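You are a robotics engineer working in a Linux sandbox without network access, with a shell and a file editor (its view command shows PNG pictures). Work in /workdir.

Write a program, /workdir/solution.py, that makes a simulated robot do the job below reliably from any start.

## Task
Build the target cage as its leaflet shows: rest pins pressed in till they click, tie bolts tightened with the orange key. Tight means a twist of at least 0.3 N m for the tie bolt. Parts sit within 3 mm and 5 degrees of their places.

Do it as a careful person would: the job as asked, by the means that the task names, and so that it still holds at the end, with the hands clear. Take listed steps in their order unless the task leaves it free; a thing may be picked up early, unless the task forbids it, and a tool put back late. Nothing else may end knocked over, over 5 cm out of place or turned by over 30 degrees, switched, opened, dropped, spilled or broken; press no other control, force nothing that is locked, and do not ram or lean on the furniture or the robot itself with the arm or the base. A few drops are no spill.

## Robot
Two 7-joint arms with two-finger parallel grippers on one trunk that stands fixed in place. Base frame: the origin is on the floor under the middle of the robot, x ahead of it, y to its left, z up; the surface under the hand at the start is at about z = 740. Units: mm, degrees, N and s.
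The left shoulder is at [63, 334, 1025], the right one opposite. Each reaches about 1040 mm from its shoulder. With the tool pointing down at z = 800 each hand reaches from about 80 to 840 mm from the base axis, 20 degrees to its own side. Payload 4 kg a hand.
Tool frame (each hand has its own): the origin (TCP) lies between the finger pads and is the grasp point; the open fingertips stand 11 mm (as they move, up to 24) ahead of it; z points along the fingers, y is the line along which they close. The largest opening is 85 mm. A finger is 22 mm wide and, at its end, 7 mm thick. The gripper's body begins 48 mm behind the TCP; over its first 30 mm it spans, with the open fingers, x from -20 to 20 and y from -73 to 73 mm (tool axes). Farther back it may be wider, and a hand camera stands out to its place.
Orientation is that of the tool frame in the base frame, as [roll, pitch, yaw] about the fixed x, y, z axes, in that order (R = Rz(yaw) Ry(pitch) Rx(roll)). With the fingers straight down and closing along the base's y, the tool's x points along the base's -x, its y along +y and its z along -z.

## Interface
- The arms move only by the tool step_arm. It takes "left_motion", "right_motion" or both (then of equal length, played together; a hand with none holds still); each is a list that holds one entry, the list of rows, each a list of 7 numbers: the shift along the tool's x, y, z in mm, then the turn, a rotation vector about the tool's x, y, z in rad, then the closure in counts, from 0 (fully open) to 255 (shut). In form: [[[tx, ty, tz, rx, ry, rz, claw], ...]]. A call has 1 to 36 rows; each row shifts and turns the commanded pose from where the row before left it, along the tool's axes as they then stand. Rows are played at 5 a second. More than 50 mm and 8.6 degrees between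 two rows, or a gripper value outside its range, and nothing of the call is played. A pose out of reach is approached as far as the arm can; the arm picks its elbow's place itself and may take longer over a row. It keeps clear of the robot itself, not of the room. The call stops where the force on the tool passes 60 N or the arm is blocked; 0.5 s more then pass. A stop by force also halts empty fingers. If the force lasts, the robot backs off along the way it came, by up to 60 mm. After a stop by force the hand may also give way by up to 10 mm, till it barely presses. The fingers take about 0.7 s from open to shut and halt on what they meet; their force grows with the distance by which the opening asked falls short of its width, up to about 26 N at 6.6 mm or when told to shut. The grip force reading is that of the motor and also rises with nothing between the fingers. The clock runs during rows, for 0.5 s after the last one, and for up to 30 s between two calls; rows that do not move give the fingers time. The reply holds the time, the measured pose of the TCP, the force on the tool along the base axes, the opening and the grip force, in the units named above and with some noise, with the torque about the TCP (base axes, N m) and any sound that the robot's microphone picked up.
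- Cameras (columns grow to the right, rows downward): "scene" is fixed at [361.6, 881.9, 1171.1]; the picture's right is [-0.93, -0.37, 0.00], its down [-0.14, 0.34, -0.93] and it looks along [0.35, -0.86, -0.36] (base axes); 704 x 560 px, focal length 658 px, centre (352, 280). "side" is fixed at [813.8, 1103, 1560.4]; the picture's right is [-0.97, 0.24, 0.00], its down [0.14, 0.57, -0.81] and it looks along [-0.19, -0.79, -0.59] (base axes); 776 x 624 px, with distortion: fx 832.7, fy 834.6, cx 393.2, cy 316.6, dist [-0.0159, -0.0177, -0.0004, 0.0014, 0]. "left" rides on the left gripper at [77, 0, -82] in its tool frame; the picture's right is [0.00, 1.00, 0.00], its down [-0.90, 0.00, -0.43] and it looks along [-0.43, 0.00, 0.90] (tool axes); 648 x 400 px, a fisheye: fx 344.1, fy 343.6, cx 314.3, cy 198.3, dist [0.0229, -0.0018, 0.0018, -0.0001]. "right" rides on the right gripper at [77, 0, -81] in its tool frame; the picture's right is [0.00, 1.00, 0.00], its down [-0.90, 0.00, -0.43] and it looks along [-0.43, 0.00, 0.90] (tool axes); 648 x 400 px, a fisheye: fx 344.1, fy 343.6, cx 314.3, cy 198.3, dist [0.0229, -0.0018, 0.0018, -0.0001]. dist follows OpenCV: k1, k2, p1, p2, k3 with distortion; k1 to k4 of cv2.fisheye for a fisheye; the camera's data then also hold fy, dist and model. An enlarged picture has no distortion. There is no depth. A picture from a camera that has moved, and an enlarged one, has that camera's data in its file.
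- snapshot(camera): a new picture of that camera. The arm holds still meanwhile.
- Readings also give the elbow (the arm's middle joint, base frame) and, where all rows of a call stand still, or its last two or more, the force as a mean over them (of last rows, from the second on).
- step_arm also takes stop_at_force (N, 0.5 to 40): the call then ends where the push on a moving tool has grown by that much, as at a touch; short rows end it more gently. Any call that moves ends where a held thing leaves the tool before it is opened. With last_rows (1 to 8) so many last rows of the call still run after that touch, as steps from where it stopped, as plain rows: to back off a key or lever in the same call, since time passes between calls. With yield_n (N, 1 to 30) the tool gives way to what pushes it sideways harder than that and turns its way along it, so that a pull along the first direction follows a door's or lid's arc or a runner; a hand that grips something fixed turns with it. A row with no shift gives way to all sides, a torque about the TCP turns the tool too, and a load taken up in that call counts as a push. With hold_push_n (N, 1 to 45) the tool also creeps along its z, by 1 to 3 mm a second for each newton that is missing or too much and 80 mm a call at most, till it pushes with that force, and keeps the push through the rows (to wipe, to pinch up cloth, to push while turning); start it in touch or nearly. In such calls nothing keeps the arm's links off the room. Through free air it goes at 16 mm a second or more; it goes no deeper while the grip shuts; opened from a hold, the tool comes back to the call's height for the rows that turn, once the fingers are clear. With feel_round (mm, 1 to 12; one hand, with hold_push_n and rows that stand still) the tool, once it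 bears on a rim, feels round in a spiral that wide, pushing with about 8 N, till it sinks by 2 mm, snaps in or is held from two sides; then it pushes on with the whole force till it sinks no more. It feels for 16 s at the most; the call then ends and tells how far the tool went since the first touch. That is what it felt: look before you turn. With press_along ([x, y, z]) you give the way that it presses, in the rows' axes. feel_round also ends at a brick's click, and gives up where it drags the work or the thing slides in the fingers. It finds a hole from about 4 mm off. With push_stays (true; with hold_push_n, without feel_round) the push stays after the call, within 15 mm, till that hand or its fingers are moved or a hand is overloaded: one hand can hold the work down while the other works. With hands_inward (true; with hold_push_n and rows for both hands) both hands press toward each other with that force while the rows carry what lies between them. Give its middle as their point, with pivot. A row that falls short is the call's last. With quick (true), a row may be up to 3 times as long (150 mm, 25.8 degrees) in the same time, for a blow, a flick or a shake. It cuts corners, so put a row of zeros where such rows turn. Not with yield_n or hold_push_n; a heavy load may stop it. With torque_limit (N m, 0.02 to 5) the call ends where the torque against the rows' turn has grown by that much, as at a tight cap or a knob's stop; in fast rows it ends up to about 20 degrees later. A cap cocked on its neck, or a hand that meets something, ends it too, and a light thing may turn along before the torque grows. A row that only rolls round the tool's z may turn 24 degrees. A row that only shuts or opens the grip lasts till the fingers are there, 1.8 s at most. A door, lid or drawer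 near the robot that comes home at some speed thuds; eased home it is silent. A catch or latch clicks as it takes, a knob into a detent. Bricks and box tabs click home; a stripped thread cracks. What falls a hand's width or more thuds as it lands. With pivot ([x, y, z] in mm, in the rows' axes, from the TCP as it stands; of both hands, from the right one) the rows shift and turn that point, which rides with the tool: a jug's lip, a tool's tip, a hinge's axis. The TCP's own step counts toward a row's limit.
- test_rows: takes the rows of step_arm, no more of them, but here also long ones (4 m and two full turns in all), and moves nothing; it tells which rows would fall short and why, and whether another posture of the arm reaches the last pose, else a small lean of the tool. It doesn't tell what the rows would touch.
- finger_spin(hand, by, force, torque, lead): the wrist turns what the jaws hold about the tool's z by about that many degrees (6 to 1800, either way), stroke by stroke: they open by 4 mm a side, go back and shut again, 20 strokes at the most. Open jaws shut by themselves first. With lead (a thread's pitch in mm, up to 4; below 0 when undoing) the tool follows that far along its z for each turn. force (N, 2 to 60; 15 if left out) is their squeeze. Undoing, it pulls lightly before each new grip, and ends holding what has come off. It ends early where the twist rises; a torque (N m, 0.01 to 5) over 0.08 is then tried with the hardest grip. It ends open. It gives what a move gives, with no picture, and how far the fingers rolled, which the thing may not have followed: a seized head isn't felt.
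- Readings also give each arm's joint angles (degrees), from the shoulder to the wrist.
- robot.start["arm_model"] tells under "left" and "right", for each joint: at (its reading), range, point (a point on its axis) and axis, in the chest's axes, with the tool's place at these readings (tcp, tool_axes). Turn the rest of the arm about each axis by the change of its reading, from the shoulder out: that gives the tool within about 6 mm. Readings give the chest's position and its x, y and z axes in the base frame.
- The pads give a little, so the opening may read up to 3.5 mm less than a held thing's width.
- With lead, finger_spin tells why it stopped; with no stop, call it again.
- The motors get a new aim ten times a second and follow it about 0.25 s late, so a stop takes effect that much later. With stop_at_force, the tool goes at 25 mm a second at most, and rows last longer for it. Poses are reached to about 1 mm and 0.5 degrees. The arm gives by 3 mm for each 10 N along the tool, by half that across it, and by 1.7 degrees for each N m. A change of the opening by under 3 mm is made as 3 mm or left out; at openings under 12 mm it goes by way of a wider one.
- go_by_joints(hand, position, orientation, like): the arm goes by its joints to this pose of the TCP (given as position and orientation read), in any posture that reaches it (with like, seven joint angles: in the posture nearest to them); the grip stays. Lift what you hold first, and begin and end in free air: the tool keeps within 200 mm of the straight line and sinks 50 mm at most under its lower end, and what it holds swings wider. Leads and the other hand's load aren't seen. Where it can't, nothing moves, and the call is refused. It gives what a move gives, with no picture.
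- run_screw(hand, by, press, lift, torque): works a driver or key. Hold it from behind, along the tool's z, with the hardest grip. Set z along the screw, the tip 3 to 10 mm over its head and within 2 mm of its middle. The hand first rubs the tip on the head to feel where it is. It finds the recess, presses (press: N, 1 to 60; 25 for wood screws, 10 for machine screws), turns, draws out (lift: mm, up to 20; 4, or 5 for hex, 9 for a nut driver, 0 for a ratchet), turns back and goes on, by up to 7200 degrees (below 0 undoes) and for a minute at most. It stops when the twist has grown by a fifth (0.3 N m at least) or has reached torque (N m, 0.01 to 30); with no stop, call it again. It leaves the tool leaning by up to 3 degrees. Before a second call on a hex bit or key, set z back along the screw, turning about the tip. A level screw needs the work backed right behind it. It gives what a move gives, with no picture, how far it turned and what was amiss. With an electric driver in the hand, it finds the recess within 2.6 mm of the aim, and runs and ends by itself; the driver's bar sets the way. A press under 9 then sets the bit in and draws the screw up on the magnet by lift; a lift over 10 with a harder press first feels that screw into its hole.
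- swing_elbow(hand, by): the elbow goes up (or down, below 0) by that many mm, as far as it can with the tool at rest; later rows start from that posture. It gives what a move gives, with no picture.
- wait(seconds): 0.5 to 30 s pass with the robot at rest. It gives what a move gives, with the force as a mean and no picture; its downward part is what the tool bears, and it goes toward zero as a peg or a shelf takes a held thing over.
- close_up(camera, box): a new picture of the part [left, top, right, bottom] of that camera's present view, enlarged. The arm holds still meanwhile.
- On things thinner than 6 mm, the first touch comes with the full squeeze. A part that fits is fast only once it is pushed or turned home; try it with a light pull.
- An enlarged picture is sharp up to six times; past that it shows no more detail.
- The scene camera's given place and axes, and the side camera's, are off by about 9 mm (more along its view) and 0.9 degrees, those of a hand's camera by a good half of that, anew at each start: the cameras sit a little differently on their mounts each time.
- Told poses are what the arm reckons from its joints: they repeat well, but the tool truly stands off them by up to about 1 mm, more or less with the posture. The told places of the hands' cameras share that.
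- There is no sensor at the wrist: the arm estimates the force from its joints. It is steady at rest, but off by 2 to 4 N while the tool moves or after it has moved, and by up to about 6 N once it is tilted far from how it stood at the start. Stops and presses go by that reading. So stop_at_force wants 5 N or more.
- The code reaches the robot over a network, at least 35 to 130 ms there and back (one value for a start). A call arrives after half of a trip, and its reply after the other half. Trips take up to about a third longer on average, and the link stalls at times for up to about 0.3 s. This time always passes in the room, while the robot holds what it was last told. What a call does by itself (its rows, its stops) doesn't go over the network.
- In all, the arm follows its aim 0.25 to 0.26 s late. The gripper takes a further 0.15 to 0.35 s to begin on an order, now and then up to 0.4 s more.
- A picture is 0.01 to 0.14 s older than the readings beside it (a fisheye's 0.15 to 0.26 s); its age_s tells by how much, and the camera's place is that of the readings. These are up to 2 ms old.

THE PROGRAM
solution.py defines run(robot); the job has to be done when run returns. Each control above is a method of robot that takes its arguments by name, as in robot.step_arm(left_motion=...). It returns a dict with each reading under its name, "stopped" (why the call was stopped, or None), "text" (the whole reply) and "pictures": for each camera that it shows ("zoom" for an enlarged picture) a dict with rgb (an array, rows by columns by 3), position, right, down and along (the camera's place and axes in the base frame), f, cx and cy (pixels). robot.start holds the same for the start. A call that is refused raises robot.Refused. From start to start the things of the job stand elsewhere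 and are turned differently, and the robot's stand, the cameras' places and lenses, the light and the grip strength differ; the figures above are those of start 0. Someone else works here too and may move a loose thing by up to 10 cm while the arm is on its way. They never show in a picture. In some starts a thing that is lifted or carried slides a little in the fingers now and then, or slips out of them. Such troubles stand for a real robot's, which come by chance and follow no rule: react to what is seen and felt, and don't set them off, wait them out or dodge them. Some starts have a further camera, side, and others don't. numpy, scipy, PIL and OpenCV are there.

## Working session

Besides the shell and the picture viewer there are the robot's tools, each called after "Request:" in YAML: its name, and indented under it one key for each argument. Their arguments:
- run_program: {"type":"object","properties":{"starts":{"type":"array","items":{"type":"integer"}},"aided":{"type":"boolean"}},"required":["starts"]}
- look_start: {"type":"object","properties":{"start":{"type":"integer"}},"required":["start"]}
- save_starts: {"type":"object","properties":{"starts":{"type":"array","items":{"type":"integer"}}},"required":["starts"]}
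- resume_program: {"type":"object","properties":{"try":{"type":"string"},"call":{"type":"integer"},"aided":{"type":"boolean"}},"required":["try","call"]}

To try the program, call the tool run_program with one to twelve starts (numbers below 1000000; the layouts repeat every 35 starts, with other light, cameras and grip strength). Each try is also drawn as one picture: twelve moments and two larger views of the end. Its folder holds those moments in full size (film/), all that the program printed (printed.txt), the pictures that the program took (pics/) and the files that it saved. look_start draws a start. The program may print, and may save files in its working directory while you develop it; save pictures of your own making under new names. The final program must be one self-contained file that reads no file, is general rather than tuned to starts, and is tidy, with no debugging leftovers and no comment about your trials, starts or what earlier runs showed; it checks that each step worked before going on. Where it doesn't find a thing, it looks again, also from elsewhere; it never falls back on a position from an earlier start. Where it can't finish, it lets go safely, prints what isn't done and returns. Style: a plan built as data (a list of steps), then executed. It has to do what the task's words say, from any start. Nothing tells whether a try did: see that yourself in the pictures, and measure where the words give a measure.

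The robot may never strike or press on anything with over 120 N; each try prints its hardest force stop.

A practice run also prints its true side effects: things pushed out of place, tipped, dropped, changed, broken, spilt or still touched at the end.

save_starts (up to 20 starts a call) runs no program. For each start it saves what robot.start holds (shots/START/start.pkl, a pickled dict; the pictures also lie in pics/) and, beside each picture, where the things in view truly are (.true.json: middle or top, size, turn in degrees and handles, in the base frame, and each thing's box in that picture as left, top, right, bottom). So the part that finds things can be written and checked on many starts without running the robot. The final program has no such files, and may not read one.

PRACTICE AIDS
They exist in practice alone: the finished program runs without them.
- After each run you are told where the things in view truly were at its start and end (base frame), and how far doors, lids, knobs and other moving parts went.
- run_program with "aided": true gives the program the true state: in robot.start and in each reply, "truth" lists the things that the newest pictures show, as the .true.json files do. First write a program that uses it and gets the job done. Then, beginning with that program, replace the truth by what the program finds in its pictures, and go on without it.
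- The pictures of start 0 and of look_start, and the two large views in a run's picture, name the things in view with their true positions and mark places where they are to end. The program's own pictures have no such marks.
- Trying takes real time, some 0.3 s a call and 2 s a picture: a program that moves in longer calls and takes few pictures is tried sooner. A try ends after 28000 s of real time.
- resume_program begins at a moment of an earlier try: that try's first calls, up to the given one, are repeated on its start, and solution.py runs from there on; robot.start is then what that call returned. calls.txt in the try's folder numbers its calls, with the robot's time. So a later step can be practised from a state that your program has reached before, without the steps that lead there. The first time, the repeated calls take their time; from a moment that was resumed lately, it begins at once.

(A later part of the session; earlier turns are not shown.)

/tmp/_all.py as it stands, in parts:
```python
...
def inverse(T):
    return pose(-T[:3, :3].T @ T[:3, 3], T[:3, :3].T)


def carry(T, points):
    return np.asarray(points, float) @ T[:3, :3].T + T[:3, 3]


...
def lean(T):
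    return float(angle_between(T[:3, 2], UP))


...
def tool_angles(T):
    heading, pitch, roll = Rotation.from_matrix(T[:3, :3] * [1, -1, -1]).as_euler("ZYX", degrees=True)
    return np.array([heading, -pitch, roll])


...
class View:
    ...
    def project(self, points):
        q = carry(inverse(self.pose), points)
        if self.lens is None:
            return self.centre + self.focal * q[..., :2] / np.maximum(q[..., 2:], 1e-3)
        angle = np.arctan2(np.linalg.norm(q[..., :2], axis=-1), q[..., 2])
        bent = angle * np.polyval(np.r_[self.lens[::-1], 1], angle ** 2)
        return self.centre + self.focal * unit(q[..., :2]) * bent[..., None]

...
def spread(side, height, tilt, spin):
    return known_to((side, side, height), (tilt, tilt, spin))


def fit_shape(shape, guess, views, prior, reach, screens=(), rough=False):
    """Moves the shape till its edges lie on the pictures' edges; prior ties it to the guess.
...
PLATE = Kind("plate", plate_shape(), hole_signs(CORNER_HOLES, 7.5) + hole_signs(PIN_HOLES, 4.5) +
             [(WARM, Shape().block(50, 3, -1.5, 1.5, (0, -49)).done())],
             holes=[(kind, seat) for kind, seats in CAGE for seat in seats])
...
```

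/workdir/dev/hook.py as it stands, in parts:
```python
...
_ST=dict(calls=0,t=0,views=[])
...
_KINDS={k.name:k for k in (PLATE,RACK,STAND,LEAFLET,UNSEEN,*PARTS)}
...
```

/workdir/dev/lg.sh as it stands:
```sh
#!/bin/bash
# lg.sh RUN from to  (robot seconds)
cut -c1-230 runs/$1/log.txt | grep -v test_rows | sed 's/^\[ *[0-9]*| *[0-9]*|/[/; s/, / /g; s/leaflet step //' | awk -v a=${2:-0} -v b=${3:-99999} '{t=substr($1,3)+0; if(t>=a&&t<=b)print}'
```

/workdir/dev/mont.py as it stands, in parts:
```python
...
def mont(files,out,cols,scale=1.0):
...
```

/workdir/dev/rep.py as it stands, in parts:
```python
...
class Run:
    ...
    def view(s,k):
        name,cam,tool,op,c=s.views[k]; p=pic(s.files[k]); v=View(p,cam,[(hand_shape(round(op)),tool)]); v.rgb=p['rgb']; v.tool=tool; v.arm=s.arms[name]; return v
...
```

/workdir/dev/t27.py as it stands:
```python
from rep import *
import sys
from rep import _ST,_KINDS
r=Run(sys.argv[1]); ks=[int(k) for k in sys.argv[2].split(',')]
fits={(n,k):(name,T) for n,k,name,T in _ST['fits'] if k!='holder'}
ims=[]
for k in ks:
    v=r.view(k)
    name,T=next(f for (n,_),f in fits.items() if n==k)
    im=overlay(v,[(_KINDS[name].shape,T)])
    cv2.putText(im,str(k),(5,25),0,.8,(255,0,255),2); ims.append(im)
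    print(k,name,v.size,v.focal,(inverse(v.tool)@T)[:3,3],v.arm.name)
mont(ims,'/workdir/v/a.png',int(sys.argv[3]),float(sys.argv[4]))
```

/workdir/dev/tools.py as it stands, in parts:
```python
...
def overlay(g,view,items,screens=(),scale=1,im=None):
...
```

View /workdir/v/a.png

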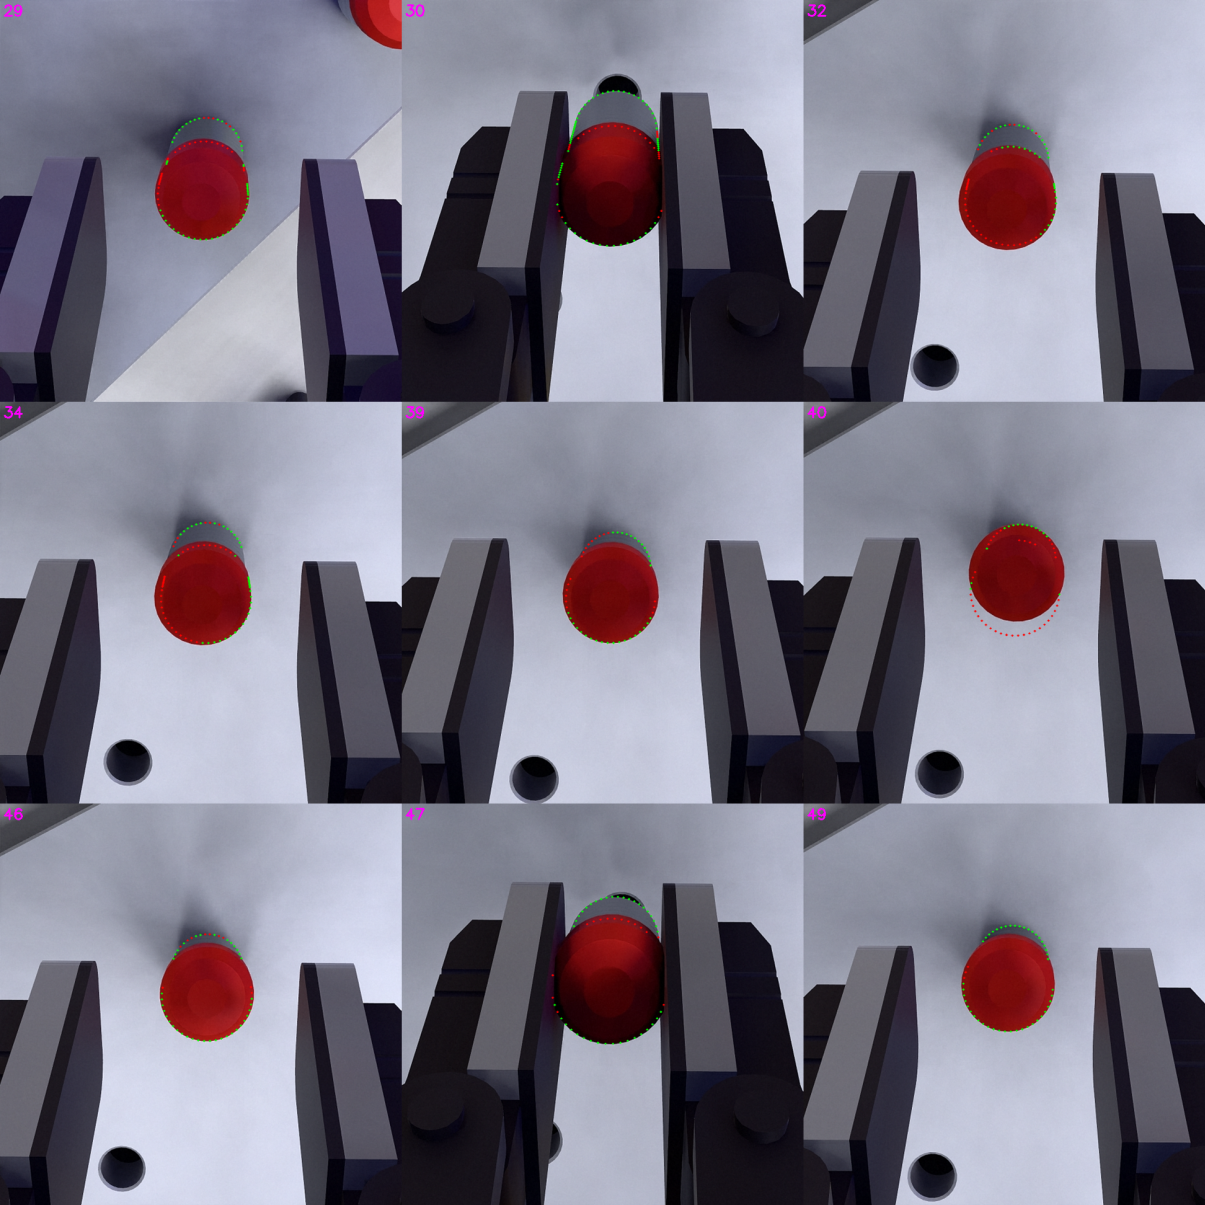

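```bash
cd /workdir; for s in 0 3 7 9 12 24 33; do echo "== $s"; dev/lg.sh 021_start$s 100 2000 | awk '/STEP 3/{exit} /STEP 2/{on=1} on' | grep -E "take rest|lower|inspect rest|TROUBLE|load rest" | grep -v "short bar" | cut -c1-130; done
```

```text
== 0
[t304|c138|v35] lower (0 0) 0.0 2.63 2.63 [0.87 0.46] [2.2 0.1 3.0] 
[t315|c146|v37] take rest pin left 15.0 0.73 82 [-0.51 -0.07 0.06 -0.07 0.27 0.24]
[t326|c153|v38] load rest pin 0.93 94 [-0.16 0.17 -0.25 -0.13 -0.1 -0.04]
[t332|c157|v39] lower (0 0) 10.0 5.23 -0.57 [0.64 0.29] [0.5 2.5 13.1] snap
[t336|c162|v41] inspect rest pin 0.96 105 [0.64 -0.46 0.02 0.06 -0.02 0.8]
[t342|c166|v42] take rest pin left 10.0 0.66 77 [-0.64 -0.51 0.04 -0.71 0.12 0.6]
[t353|c173|v43] load rest pin 0.85 107 [-0.47 0.14 -0.44 0.06 -0.25 0.01]
[t362|c179|v44] lower (0 0) 10.0 4.48 -2.12 [4.02 -1.37] [0.1 4.2 25.4] 
[t366|c184|v46] inspect rest pin 0.58 71 [0.1 -0.15 0.02 -0.08 -0.31 0.27]
[t369|c188|v47] take rest pin left 10.0 0.57 69 [-0.35 0.15 0.03 -0.01 0.08 0.56]
[t369|c188|v47] TROUBLE the rest pin is not where it was
[t393|c205|v52] take rest pin left 10.0 0.6 74 [-0.91 -0.47 0.02 0.08 -0.0 0.16]
[t405|c215|v54] inspect rest pin 0.6 73 [0.2 -0.31 -0.02 0.01 -0.15 0.59]
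[t408|c219|v55] take rest pin left 10.0 0.47 60 [0.13 0.25 0.01 -0.01 0.05 0.39]
[t408|c219|v55] TROUBLE the rest pin is not where it was
[t430|c236|v60] take rest pin left 10.0 0.53 62 [-0.29 0.03 0.01 -0.72 0.6 0.07]
[t430|c236|v60] TROUBLE the rest pin is not where it was
[t452|c253|v65] take rest pin left 10.0 0.56 66 [-0.63 -0.9 0.01 -0.02 -0.07 0.3]
[t452|c253|v65] TROUBLE the rest pin is not where it was
[t476|c270|v70] take rest pin left 10.0 0.52 61 [-0.01 0.15 0.02 -0.74 0.58 0.04]
[t476|c270|v70] TROUBLE the rest pin is not where it was
== 3
[t216|c117|v27] TROUBLE the post can't be brought to its place as it sits in the fingers
[t252|c140|v32] take rest pin left 15.0 0.87 90 [-0.33 -0.78 0.06 -0.25 -0.11 -0.12]
[t262|c147|v33] load rest pin 1.0 104 [-0.41 0.41 -0.38 -0.11 -0.44 -0.03]
[t266|c150|v34] lower (0 0) 10.0 10.39 10.39 [0.41 -0.44] [0.8 0.6 0.4] 
[t268|c152|v34] lower (1.2 0) 10.0 10.19 10.19 [-0.78 0.07] [0.3 0.7 1.1] 
[t272|c154|v34] lower (-1.2 0) 10.0 10.49 10.49 [-0.21 0.25] [-0.3 0.3 1.1] 
[t275|c156|v34] lower (0 1.2) 10.0 10.39 10.39 [-0.1 0.08] [-0.3 0.3 1.3] 
[t282|c160|v34] lower (0 -1.2) 10.0 6.29 0.09 [1.62 -1.05] [-4.5 1.6 19.4] snap
[t285|c165|v36] inspect rest pin 0.55 66 [0.55 -0.55 -0.04 0.0 -0.12 -0.35]
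[t285|c165|v36] TROUBLE the rest pin is not where it was put
[t305|c182|v41] take rest pin left 15.0 0.84 83 [1.16 -1.01 0.04 0.13 -0.24 0.04]
[t317|c192|v43] inspect rest pin 0.57 69 [0.28 -0.2 0.0 -0.24 -0.39 -0.49]
[t319|c196|v44] take rest pin left 15.0 0.84 85 [1.45 -0.44 0.05 -0.25 -0.14 -0.21]
[t331|c206|v46] inspect rest pin 0.88 92 [1.52 -0.21 -0.04 -0.63 -0.48 -0.37]
[t334|c210|v47] take rest pin left 15.0 0.86 90 [-0.05 0.13 0.06 -0.1 -0.14 -0.35]
[t346|c220|v49] inspect rest pin 0.88 91 [1.48 -0.36 -0.04 -0.57 -0.57 -0.28]
[t349|c224|v50] take rest pin left 20.0 0.85 68 [0.08 0.21 0.07 -0.11 -0.2 -0.24]
[t361|c234|v52] inspect rest pin 0.83 74 [1.57 -0.61 0.0 -0.26 -1.24 -0.33]
[t364|c238|v53] take rest pin left 20.0 0.81 70 [0.22 -0.08 0.05 0.17 -0.26 0.12]
[t376|c248|v55] inspect rest pin 0.85 81 [1.54 -0.42 -0.01 -0.36 -0.95 -0.42]
[t378|c252|v56] take rest pin left 15.0 0.84 86 [-0.05 -0.07 0.06 -0.2 -0.1 -0.58]
[t390|c262|v58] inspect rest pin 0.59 72 [0.25 -0.19 0.01 -0.06 -0.73 -0.28]
[t393|c266|v59] take rest pin left 15.0 0.84 85 [1.36 -0.3 0.05 0.02 -0.32 -0.2]
[t405|c276|v61] inspect rest pin 0.89 93 [1.52 -0.56 -0.06 -0.45 -0.53 -0.28]
[t407|c280|v62] take rest pin left 15.0 0.86 88 [0.02 -0.09 0.07 -0.29 -0.12 -0.31]
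[t419|c290|v64] inspect rest pin 0.88 92 [1.53 -0.49 -0.04 -0.52 -0.59 -0.31]
[t423|c294|v65] take rest pin left 15.0 0.83 83 [-0.09 -0.77 0.06 -0.13 -0.11 -0.18]
[t434|c301|v66] load rest pin 0.97 93 [0.05 0.13 -0.01 -0.14 -0.35 -0.03]
[t437|c304|v67] lower (0 0) 10.0 9.98 9.98 [-0.9 -1.26] [-0.2 -0.1 0.3] 
[t440|c306|v67] lower (1.2 0) 10.0 9.68 9.68 [-1.13 -0.51] [-1.6 -1.4 1.2] 
[t443|c308|v67] lower (-1.2 0) 10.0 10.18 10.18 [-0.16 -0.01] [-0.8 1.2 0.8] 
[t446|c310|v67] lower (0 1.2) 10.0 10.38 10.38 [0.25 -0.09] [0.3 0.7 1.1] 
[t452|c313|v67] lower (0 -1.2) 10.0 5.38 0.18 [1.26 -1.12] [-0.1 -0.2 9.8] snap
[t455|c318|v69] inspect rest pin 0.89 93 [1.0 -0.81 0.01 -0.63 -0.77 -0.21]
[t459|c322|v70] take rest pin left 20.0 0.91 64 [0.02 -0.47 0.06 -0.24 -0.18 -0.1]
[t470|c329|v71] load rest pin 0.83 82 [0.04 0.03 -0.11 -0.04 0.11 -0.01]
[t473|c332|v72] lower (0 0) 10.0 9.76 9.76 [0.52 0.15] [2.0 0.0 -0.1] 
[t476|c334|v72] lower (1.2 0) 10.0 10.16 10.16 [0.58 -0.5] [0.8 -0.3 1.4] 
[t480|c336|v72] lower (-1.2 0) 10.0 10.06 10.06 [0.75 -0.4] [0.7 1.1 1.0] 
[t483|c338|v72] lower (0 1.2) 10.0 9.86 9.86 [0.27 0.21] [1.7 -0.1 -1.0] 
[t488|c341|v72] lower (0 -1.2) 10.0 5.16 -0.24 [0.97 -1.21] [-2.1 -0.5 13.0] snap
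[t492|c346|v74] inspect rest pin 0.84 56 [1.23 -1.25 -0.0 -0.72 -0.94 -0.4]
== 7
[t232|c124|v31] lower (0 0) 0.0 2.37 2.37 [0.6 0.18] [1.6 0.4 6.1] 
[t241|c132|v33] take rest pin right 5.0 0.89 100 [-0.35 0.26 0.06 0.18 -0.36 -0.73]
[t253|c139|v34] load rest pin 0.8 87 [0.15 0.8 0.04 -0.12 -0.09 -0.01]
[t256|c142|v35] lower (0 0) 10.0 9.85 9.85 [0.14 0.51] [-0.4 -0.3 1.7] 
[t259|c144|v35] lower (1.2 0) 10.0 9.65 9.65 [-0.55 -0.55] [0.5 0.2 1.5] 
[t265|c147|v35] lower (-1.2 0) 10.0 4.85 -0.45 [1.04 -0.33] [-1.3 -0.7 14.1] snap
[t268|c152|v37] inspect rest pin 0.92 111 [0.13 0.29 0.08 0.07 -0.03 -0.98] | err [14.6 2.1 17.8] -89.0 0
[t272|c156|v38] take rest pin right 0.0 0.93 110 [-1.47 0.58 0.07 0.01 0.03 0.3]
[t282|c163|v39] load rest pin 0.83 109 [-0.59 0.43 -0.4 0.04 -0.61 0.0]
[t285|c166|v40] lower (0 0) 10.0 10.72 10.72 [0.77 0.61] [-1.1 0.3 -0.2] 
[t288|c168|v40] lower (1.2 0) 10.0 10.52 10.52 [0.09 -0.04] [1.0 1.0 2.1] 
[t293|c171|v40] lower (-1.2 0) 10.0 6.52 0.32 [1.56 -0.54] [-0.3 -2.7 15.5] snap
[t297|c176|v42] inspect rest pin 1.0 126 [0.05 -0.29 0.2 0.72 -0.2 -1.05]
[t301|c180|v43] take rest pin right -5.0 0.86 107 [-0.99 0.86 0.06 0.32 -0.04 -0.64]
[t312|c187|v44] load rest pin 0.83 99 [-0.34 0.09 -0.34 -0.05 -0.24 0.0]
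[t318|c191|v45] lower (0 0) 10.0 5.37 -0.23 [0.86 -0.75] [-1.8 -0.2 14.9] snap
[t321|c196|v47] inspect rest pin 0.98 125 [-0.05 0.24 0.11 0.41 0.03 -1.3]
== 9
[t193|c104|v26] take rest pin left 20.0 0.73 84 [-0.27 -0.25 0.03 0.42 -0.1 -0.62]
[t204|c111|v27] load rest pin 0.79 88 [-0.48 -0.0 -0.49 -0.01 -0.35 0.0]
[t207|c114|v28] lower (0 0) 10.0 9.37 9.37 [-0.36 -0.46] [-1.6 -1.2 0.0] 
[t210|c116|v28] lower (1.2 0) 10.0 9.57 9.57 [-0.23 -0.76] [-1.6 -1.2 0.9] 
[t217|c120|v28] lower (-1.2 0) 10.0 4.97 -0.63 [2.11 -0.97] [-4.5 1.1 16.6] snap
[t221|c125|v30] inspect rest pin 0.78 81 [0.89 -0.84 -0.04 -0.04 -0.42 -0.34] | err [15.2 0.5 18.5] -81.0 0
[t224|c129|v31] take rest pin left 25.0 0.65 49 [-1.1 0.14 0.08 -0.06 -0.66 -0.02]
[t235|c136|v32] load rest pin 0.94 65 [0.1 -0.4 -0.12 -0.17 0.31 -0.08]
[t241|c140|v33] lower (0 0) 10.0 5.47 -0.33 [0.75 -0.01] [-4.3 1.1 9.9] snap
[t244|c145|v35] inspect rest pin 0.77 46 [0.14 -0.38 0.02 0.36 -0.09 0.2]
[t248|c149|v36] take rest pin left 25.0 0.62 46 [-0.86 0.55 0.07 -0.4 -0.14 -0.67]
[t259|c156|v37] load rest pin 0.86 85 [0.02 0.41 -0.05 0.18 0.14 0.08]
[t262|c159|v38] lower (0 0) 10.0 9.34 9.34 [0.01 -0.03] [0.4 -1.8 -1.3] 
[t265|c161|v38] lower (1.2 0) 10.0 9.44 9.44 [0.52 -0.24] [-2.0 -1.6 -0.5] 
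[t271|c164|v38] lower (-1.2 0) 10.0 5.24 -0.56 [0.41 -0.32] [-3.8 3.6 15.5] snap
[t274|c169|v40] inspect rest pin 0.71 50 [0.09 0.0 0.06 -0.22 -0.05 -0.13]
== 12
[t137|c68|v18] take rest pin right -10.0 0.89 116 [-1.03 1.1 0.08 -0.03 0.28 0.07]
[t149|c75|v19] load rest pin 0.89 96 [0.9 -0.77 0.98 0.06 -0.85 -0.01]
[t156|c79|v20] lower (0 0) 10.0 5.71 0.91 [1.19 1.07] [-2.5 2.5 16.5] snap
[t159|c84|v22] inspect rest pin 0.93 118 [-0.16 -0.43 0.15 -0.17 0.24 0.01] | err [9.9 -12.8 18.1] -136.0 0
[t165|c88|v23] take rest pin right -15.0 0.96 121 [-1.33 1.17 0.15 -0.15 0.24 0.35]
[t176|c95|v24] load rest pin 0.73 91 [-0.2 -0.35 -0.19 0.17 -0.38 -0.04]
[t179|c98|v25] lower (0 0) 10.0 9.8 9.8 [-0.44 0.41] [1.7 -1.2 1.6] 
[t182|c100|v25] lower (1.2 0) 10.0 9.9 9.9 [0.58 -0.24] [0.8 -2.5 0.3] 
[t188|c103|v25] lower (-1.2 0) 10.0 4.8 -1.2 [1.34 0.36] [0.6 0.4 12.3] snap
[t192|c108|v27] inspect rest pin 0.96 121 [-0.19 0.22 0.23 0.25 0.0 0.16]
[t213|c121|v29] lower (0 0) 0.0 1.91 1.91 [0.28 0.52] [0.3 -2.2 1.7] 
[t221|c129|v31] take rest pin right -10.0 0.92 113 [-1.45 0.31 0.09 0.19 0.42 -0.16]
[t232|c136|v32] load rest pin 0.79 93 [-0.15 0.0 -0.31 0.07 -0.12 -0.01]
[t236|c139|v33] lower (0 0) 10.0 10.07 10.07 [0.52 -0.39] [1.2 -1.6 1.3] 
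[t241|c142|v33] lower (1.2 0) 10.0 5.37 0.07 [-0.34 0.9] [-2.7 1.7 15.3] snap
[t245|c147|v35] inspect rest pin 0.91 118 [0.03 -0.5 0.11 0.05 0.09 0.12]
== 24
[t176|c105|v27] lower (0 0) 0.0 3.17 3.17 [0.29 -0.42] [-0.6 0.9 2.0] 
[t207|c121|v29] TROUBLE something is in the way of the fingers at the post
[t249|c147|v35] lower (0 0) 0.0 2.19 2.19 [0.17 -0.27] [0.1 0.6 0.7] 
[t260|c155|v37] take rest pin left 20.0 0.54 39 [0.87 -0.7 0.02 -0.11 -0.19 0.34]
[t260|c155|v37] TROUBLE the rest pin is not where it was
[t282|c173|v42] take rest pin left 20.0 0.61 56 [-0.76 0.51 0.03 -0.3 0.3 0.09]
[t293|c180|v43] load rest pin 0.99 67 [0.09 0.19 -0.22 0.01 0.29 0.0]
[t300|c184|v44] lower (0 0) 10.0 5.22 -0.48 [0.45 -0.77] [-5.1 3.4 11.2] snap
[t304|c189|v46] inspect rest pin 0.95 82 [0.44 -0.08 0.05 -0.09 0.2 0.5]
[t308|c193|v47] take rest pin left 15.0 0.67 74 [-0.76 0.78 0.07 -0.51 0.11 0.1]
[t320|c200|v48] load rest pin 0.96 72 [-0.05 0.05 -0.2 0.02 0.35 0.0]
[t329|c205|v49] lower (0 0) 10.0 4.78 -0.32 [1.51 -0.88] [-6.3 2.9 19.6] snap
[t333|c210|v51] inspect rest pin 0.48 63 [0.55 -0.15 -0.01 0.17 -0.71 0.67]
[t333|c210|v51] TROUBLE the rest pin is not where it was put
[t357|c227|v56] take rest pin left 15.0 0.89 94 [0.47 -0.5 0.05 -0.22 -0.17 0.33]
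[t369|c237|v58] inspect rest pin 0.9 97 [1.59 0.13 -0.09 -0.72 0.02 0.14]
[t374|c241|v59] take rest pin left 15.0 0.72 72 [-0.83 -0.48 0.07 -0.21 -0.12 0.65]
[t385|c248|v60] load rest pin 0.91 91 [-0.05 0.22 -0.08 -0.03 -0.11 -0.0]
[t392|c252|v61] lower (0 0) 10.0 4.55 -0.45 [0.87 -0.7] [-5.9 2.1 11.5] snap
[t395|c257|v63] inspect rest pin 0.93 101 [0.97 0.08 0.01 -0.44 -0.25 0.62]
== 33
[t213|c106|v26] take rest pin left 10.0 0.9 98 [-1.33 0.01 0.05 -0.37 -0.07 -0.29]
[t223|c113|v27] load rest pin 0.85 97 [-0.47 -0.24 -0.48 -0.01 -0.43 -0.0]
[t226|c116|v28] lower (0 0) 10.0 9.11 9.11 [-0.4 0.73] [0.0 1.2 2.0] 
[t234|c121|v28] lower (1.2 0) 10.0 6.21 1.61 [3.91 0.55] [-9.0 7.6 33.7] 
[t238|c126|v30] inspect rest pin 0.55 66 [0.19 0.07 -0.01 0.17 0.07 -0.29] | err [16.2 -0.1 17.9] -86.0 0
[t238|c126|v30] TROUBLE the rest pin is not where it was put
[t314|c161|v39] take rest pin right 20.0 0.68 37 [0.72 -1.59 0.0 0.11 -0.09 0.07]
[t327|c171|v41] inspect rest pin 0.86 44 [1.32 0.55 -0.01 0.27 -0.46 0.04]
[t348|c180|v42] take rest pin right 20.0 0.83 48 [-0.69 -0.13 0.04 0.55 -0.38 -0.01]
[t358|c187|v43] load rest pin 0.82 67 [0.54 -0.87 0.36 0.05 0.16 0.02]
[t362|c190|v44] lower (0 0) 10.0 9.33 9.33 [0.27 0.83] [-1.6 0.5 1.4] 
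[t365|c192|v44] lower (1.2 0) 10.0 9.33 9.33 [-0.33 0.25] [-3.5 0.4 -1.0] 
[t372|c196|v44] lower (-1.2 0) 10.0 4.73 -0.77 [0.36 1.91] [-6.3 -2.5 17.0] snap
[t375|c201|v46] inspect rest pin 0.97 54 [0.13 0.02 0.06 -0.08 -0.58 -0.0]
[t379|c205|v47] take rest pin right 15.0 0.7 76 [0.05 -0.41 0.03 0.21 0.02 -0.37]
[t388|c212|v48] load rest pin 0.76 65 [0.2 -0.79 0.09 0.01 0.24 0.0]
[t392|c215|v49] lower (0 0) 10.0 9.23 9.23 [-0.33 0.64] [-2.8 1.8 0.9] 
[t395|c217|v49] lower (1.2 0) 10.0 9.23 9.23 [-0.02 0.46] [-0.7 -1.2 2.0] 
[t398|c219|v49] lower (-1.2 0) 10.0 9.23 9.23 [0.47 -0.29] [-2.2 0.2 0.6] 
[t406|c224|v49] lower (0 1.2) 10.0 4.83 1.73 [2.75 3.55] [-9.5 -4.1 28.5] 
[t410|c229|v51] inspect rest pin 0.56 64 [0.61 0.63 -0.06 0.32 -0.41 -0.68]
[t413|c233|v52] take rest pin right 15.0 0.56 63 [0.3 0.5 0.0 -0.35 -0.32 -0.21]
[t413|c233|v52] TROUBLE the rest pin is not where it was
[t440|c250|v57] take rest pin right 15.0 0.74 74 [-0.93 -0.69 0.1 0.0 -0.22 -0.4]
[t448|c256|v58] load rest pin 0.62 51 [-0.37 -0.96 -0.3 -0.05 -0.26 -0.01]
[t452|c259|v59] lower (0 0) 10.0 9.49 9.49 [0.71 0.24] [-2.0 -0.8 -0.6] 
[t455|c261|v59] lower (1.2 0) 10.0 9.39 9.39 [0.81 0.07] [-2.0 -0.2 -0.2] 
[t458|c263|v59] lower (-1.2 0) 10.0 9.39 9.39 [0.8 0.81] [-2.1 0.1 1.3] 
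[t462|c265|v59] lower (0 1.2) 10.0 9.19 9.19 [0.68 0.04] [-2.9 -1.0 0.7] 
[t464|c267|v59] lower (0 -1.2) 10.0 9.49 9.49 [0.53 0.33] [-2.1 0.1 1.7] 
[t467|c270|v60] load rest pin 0.76 61 [-0.32 0.35 -0.29 0.03 -0.19 0.01]
[t470|c273|v61] lower (0 0) 10.0 9.58 9.58 [0.98 -0.04] [-0.7 -1.5 1.2] 
[t474|c275|v61] lower (1.2 0) 10.0 9.48 9.48 [-0.31 0.29] [-2.7 -0.2 -0.6] 
[t477|c277|v61] lower (-1.2 0) 10.0 9.48 9.48 [0.78 -0.36] [0.8 -0.5 0.1] 
[t480|c279|v61] lower (0 1.2) 10.0 9.58 9.58 [0.75 -0.43] [-0.8 -0.6 0.5] 
[t483|c281|v61] lower (0 -1.2) 10.0 9.58 9.58 [0.61 0.36] [-2.4 -0.6 1.1] 
[t486|c284|v62] load rest pin 0.81 65 [-0.04 -0.35 -0.05 -0.1 0.16 -0.03]
[t489|c287|v63] lower (0 0) 10.0 9.4 9.4 [0.56 0.4] [-2.2 1.7 1.4] 
[t492|c289|v63] lower (1.2 0) 10.0 9.3 9.3 [0.26 0.13] [0.1 -0.9 0.2] 
[t497|c291|v63] lower (-1.2 0) 10.0 9.4 9.4 [0.05 0.77] [-0.5 -0.9 -0.4] 
[t500|c293|v63] lower (0 1.2) 10.0 9.5 9.5 [0.23 -0.3] [-1.3 0.0 0.5] 
[t503|c295|v63] lower (0 -1.2) 10.0 9.4 9.4 [0.29 0.89] [-1.5 0.0 1.6] 
[t505|c296|v63] TROUBLE the rest pin does not go into its place
[t508|c299|v64] load rest pin 0.75 63 [0.04 0.47 -0.17 -0.02 0.24 -0.0]
[t512|c302|v65] lower (0 0) 10.0 9.63 9.63 [0.76 0.13] [-0.9 -0.8 1.5] 
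[t515|c304|v65] lower (1.2 0) 10.0 9.73 9.73 [0.23 0.01] [-2.4 -0.6 -0.4] 
[t518|c306|v65] lower (-1.2 0) 10.0 9.53 9.53 [0.49 -0.06] [-1.6 0.2 2.1] 
[t521|c308|v65] lower (0 1.2) 10.0 9.73 9.73 [0.48 0.2] [0.1 -1.9 0.3] 
[t524|c310|v65] lower (0 -1.2) 10.0 9.83 9.83 [0.14 -0.15] [-0.9 -0.4 1.5] 
[t526|c313|v66] load rest pin 0.76 59 [0.0 -0.46 0.0 -0.08 -0.02 -0.02]
[t529|c316|v67] lower (0 0) 10.0 9.84 9.84 [0.37 0.22] [-3.3 -0.4 1.2] 
[t532|c318|v67] lower (1.2 0) 10.0 9.74 9.74 [-0.36 0.6] [-1.1 -0.2 0.4] 
[t535|c320|v67] lower (-1.2 0) 10.0 9.74 9.74 [0.6 0.23] [-2.2 0.1 0.9] 
[t538|c322|v67] lower (0 1.2) 10.0 9.84 9.84 [0.59 0.49] [-2.1 0.7 0.8] 
[t541|c324|v67] lower (0 -1.2) 10.0 10.04 10.04 [0.25 -0.55] [-2.5 0.6 1.4] 
[t543|c327|v68] load rest pin 0.73 58 [0.08 0.49 -0.16 -0.06 0.13 -0.02]
[t546|c330|v69] lower (0 0) 10.0 10.16 10.16 [0.26 0.82] [-1.1 -1.0 0.5] 
[t549|c332|v69] lower (1.2 0) 10.0 9.86 9.86 [0.33 0.0] [-2.2 0.7 1.3] 
[t552|c334|v69] lower (-1.2 0) 10.0 10.06 10.06 [1.19 0.14] [-1.2 -1.0 1.8] 
[t555|c336|v69] lower (0 1.2) 10.0 9.86 9.86 [0.88 0.29] [-0.9 -0.5 -0.3] 
[t558|c338|v69] lower (0 -1.2) 10.0 10.26 10.26 [-0.35 -0.25] [-0.1 1.0 0.1] 
[t622|c372|v74] take rest pin right 15.0 0.86 87 [-0.73 -0.2 0.08 0.22 -0.38 0.91]
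[t631|c379|v75] load rest pin 0.96 69 [0.53 -0.18 0.39 0.21 0.23 0.05]
[t635|c382|v76] lower (0 0) 10.0 10.0 10.0 [0.43 0.47] [-2.8 1.4 1.6] 
[t638|c384|v76] lower (1.2 0) 10.0 9.8 9.8 [0.14 0.5] [-1.0 -1.6 0.8] 
[t641|c386|v76] lower (-1.2 0) 10.0 9.9 9.9 [0.43 0.44] [-2.3 -1.7 1.0] 
[t648|c390|v76] lower (0 1.2) 10.0 5.3 -0.1 [0.91 2.28] [-8.9 -1.2 18.2] snap
[t651|c395|v78] inspect rest pin 0.7 75 [1.38 0.71 -0.1 0.1 0.26 -0.46]
```

```bash
cd /workdir/dev; python3 t27.py 021_start3 32,33,35,45,66,68 3 0.8
```

```text
32 rest pin [648 648] [1514. 1514.] [-6.88  1.72 38.42] left
33 rest pin [648 648] [1384. 1384.] [3.21 0.41 2.94] left
35 rest pin [648 648] [1514. 1514.] [-7.96  0.46 40.59] left
45 rest pin [648 648] [1517.1 1517.1] [-7.85  0.93 40.  ] left
66 rest pin [648 648] [1373.5 1373.5] [2.39 0.13 5.22] left
68 rest pin [648 648] [1514. 1514.] [-6.29  0.32 40.08] left
```

View /workdir/v/a.png

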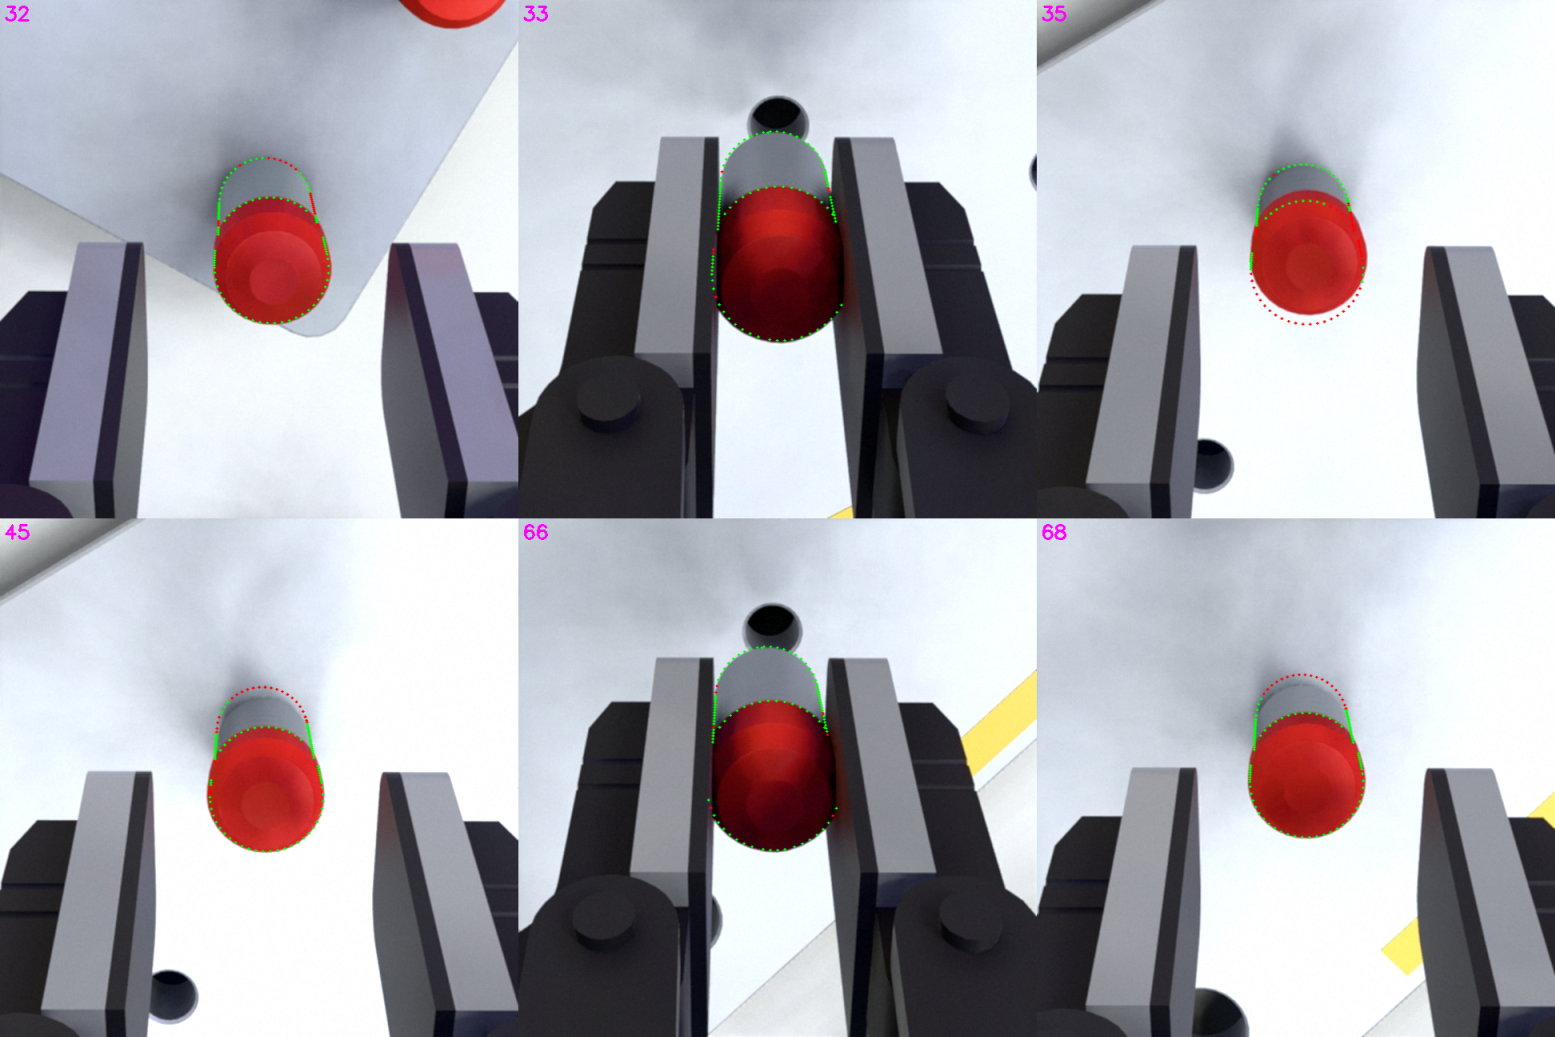

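```bash
cd /workdir/dev; cat > t32.py <<'E'
from rep import *
import sys
from rep import _ST,_KINDS
ims=[]
for spec in sys.argv[1:]:
    name,ks=spec.split(':'); r=Run(name)
    for k in map(int,ks.split(',')):
        v=r.view(k)
        T=next(T for n,kk,_,T in _ST['fits'] if n==k+1 and kk=='holder')
        nm,P=next((nm,T) for n,kk,nm,T in _ST['fits'] if n==k and kk=='load')
        im=overlay(v,[(PLATE.shape,T),(_KINDS[nm].shape,P)])
        c=v.project(carry(P,(0,0,-33))).astype(int); 
        im=cv2.resize(im[max(0,c[1]-150):c[1]+90,c[0]-120:c[0]+120],(480,480),interpolation=cv2.INTER_CUBIC)
        cv2.putText(im,name[9:]+':'+str(k),(5,25),0,.8,(255,0,255),2); ims.append(im)
        f=fit_shape(PLATE.shape,T,[v],spread(3,.01,.01,.01),2.5,[(_KINDS[nm].shape,P)])
        print(name,k,tool_angles(v.tool).round(1),'local hole shift',(f.pose-T)[:3,3].round(2),f.count,'lean pin %.2f plate %.2f'%(lean(P),lean(T)),P[:3,2].round(3),T[:3,2].round(3),(inverse(v.tool)@P)[:3,3].round(2))
mont(ims,'/workdir/v/a.png',3,1)
E
python3 t32.py 021_start3:33,66,71 021_start7:34,39,44 021_start9:27,32,37
```

```text
021_start3 33 [-25.2  15.3   0.1] local hole shift [-0.14  0.01 -0.  ] 18 lean pin 0.41 plate 0.03 [ 0.01 -0.    1.  ] [-0. -0.  1.] [3.21 0.41 2.94]
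021_start3 66 [-38.8  15.2  -0.1] local hole shift [-0.12 -0.36 -0.  ] 38 lean pin 0.28 plate 0.03 [0. 0. 1.] [ 0. -0.  1.] [2.39 0.13 5.22]
021_start3 71 [-39.   20.6  -0.1] local hole shift [-0.08 -0.05 -0.  ] 45 lean pin 0.31 plate 0.01 [-0.    0.01  1.  ] [0. 0. 1.] [3.25 0.03 4.12]
021_start7 34 [75.4  5.2 -0.1] local hole shift [ 0.1  -0.12 -0.  ] 15 lean pin 0.21 plate 0.01 [-0. -0.  1.] [ 0. -0.  1.] [0.73 0.8  3.52]
021_start7 39 [60.8  0.3  0.1] local hole shift [ 0.09  0.   -0.  ] 61 lean pin 0.27 plate 0.01 [0. 0. 1.] [-0.  0.  1.] [-0.22  0.43  2.8 ]
021_start7 44 [89.8 -4.7 -0.3] local hole shift [ 0.18 -0.19  0.  ] 83 lean pin 0.38 plate 0.03 [-0.01 -0.    1.  ] [-0.  0.  1.] [-1.57  0.09  3.59]
021_start9 27 [-36.2  20.    0.3] local hole shift [-0.09 -0.09 -0.  ] 48 lean pin 0.65 plate 0.05 [ 0.01 -0.01  1.  ] [0. 0. 1.] [ 3.51 -0.    3.94]
021_start9 32 [-80.8  25.   -0.2] local hole shift [ 0.02  0.01 -0.  ] 18 lean pin 0.46 plate 0.03 [0.01 0.01 1.  ] [0. 0. 1.] [ 4.12 -0.4   4.32]
021_start9 37 [-65.6  24.7  -0.1] local hole shift [-0.26  0.3  -0.  ] 55 lean pin 0.10 plate 0.03 [-0. -0.  1.] [ 0. -0.  1.] [3.5  0.41 5.24]
```

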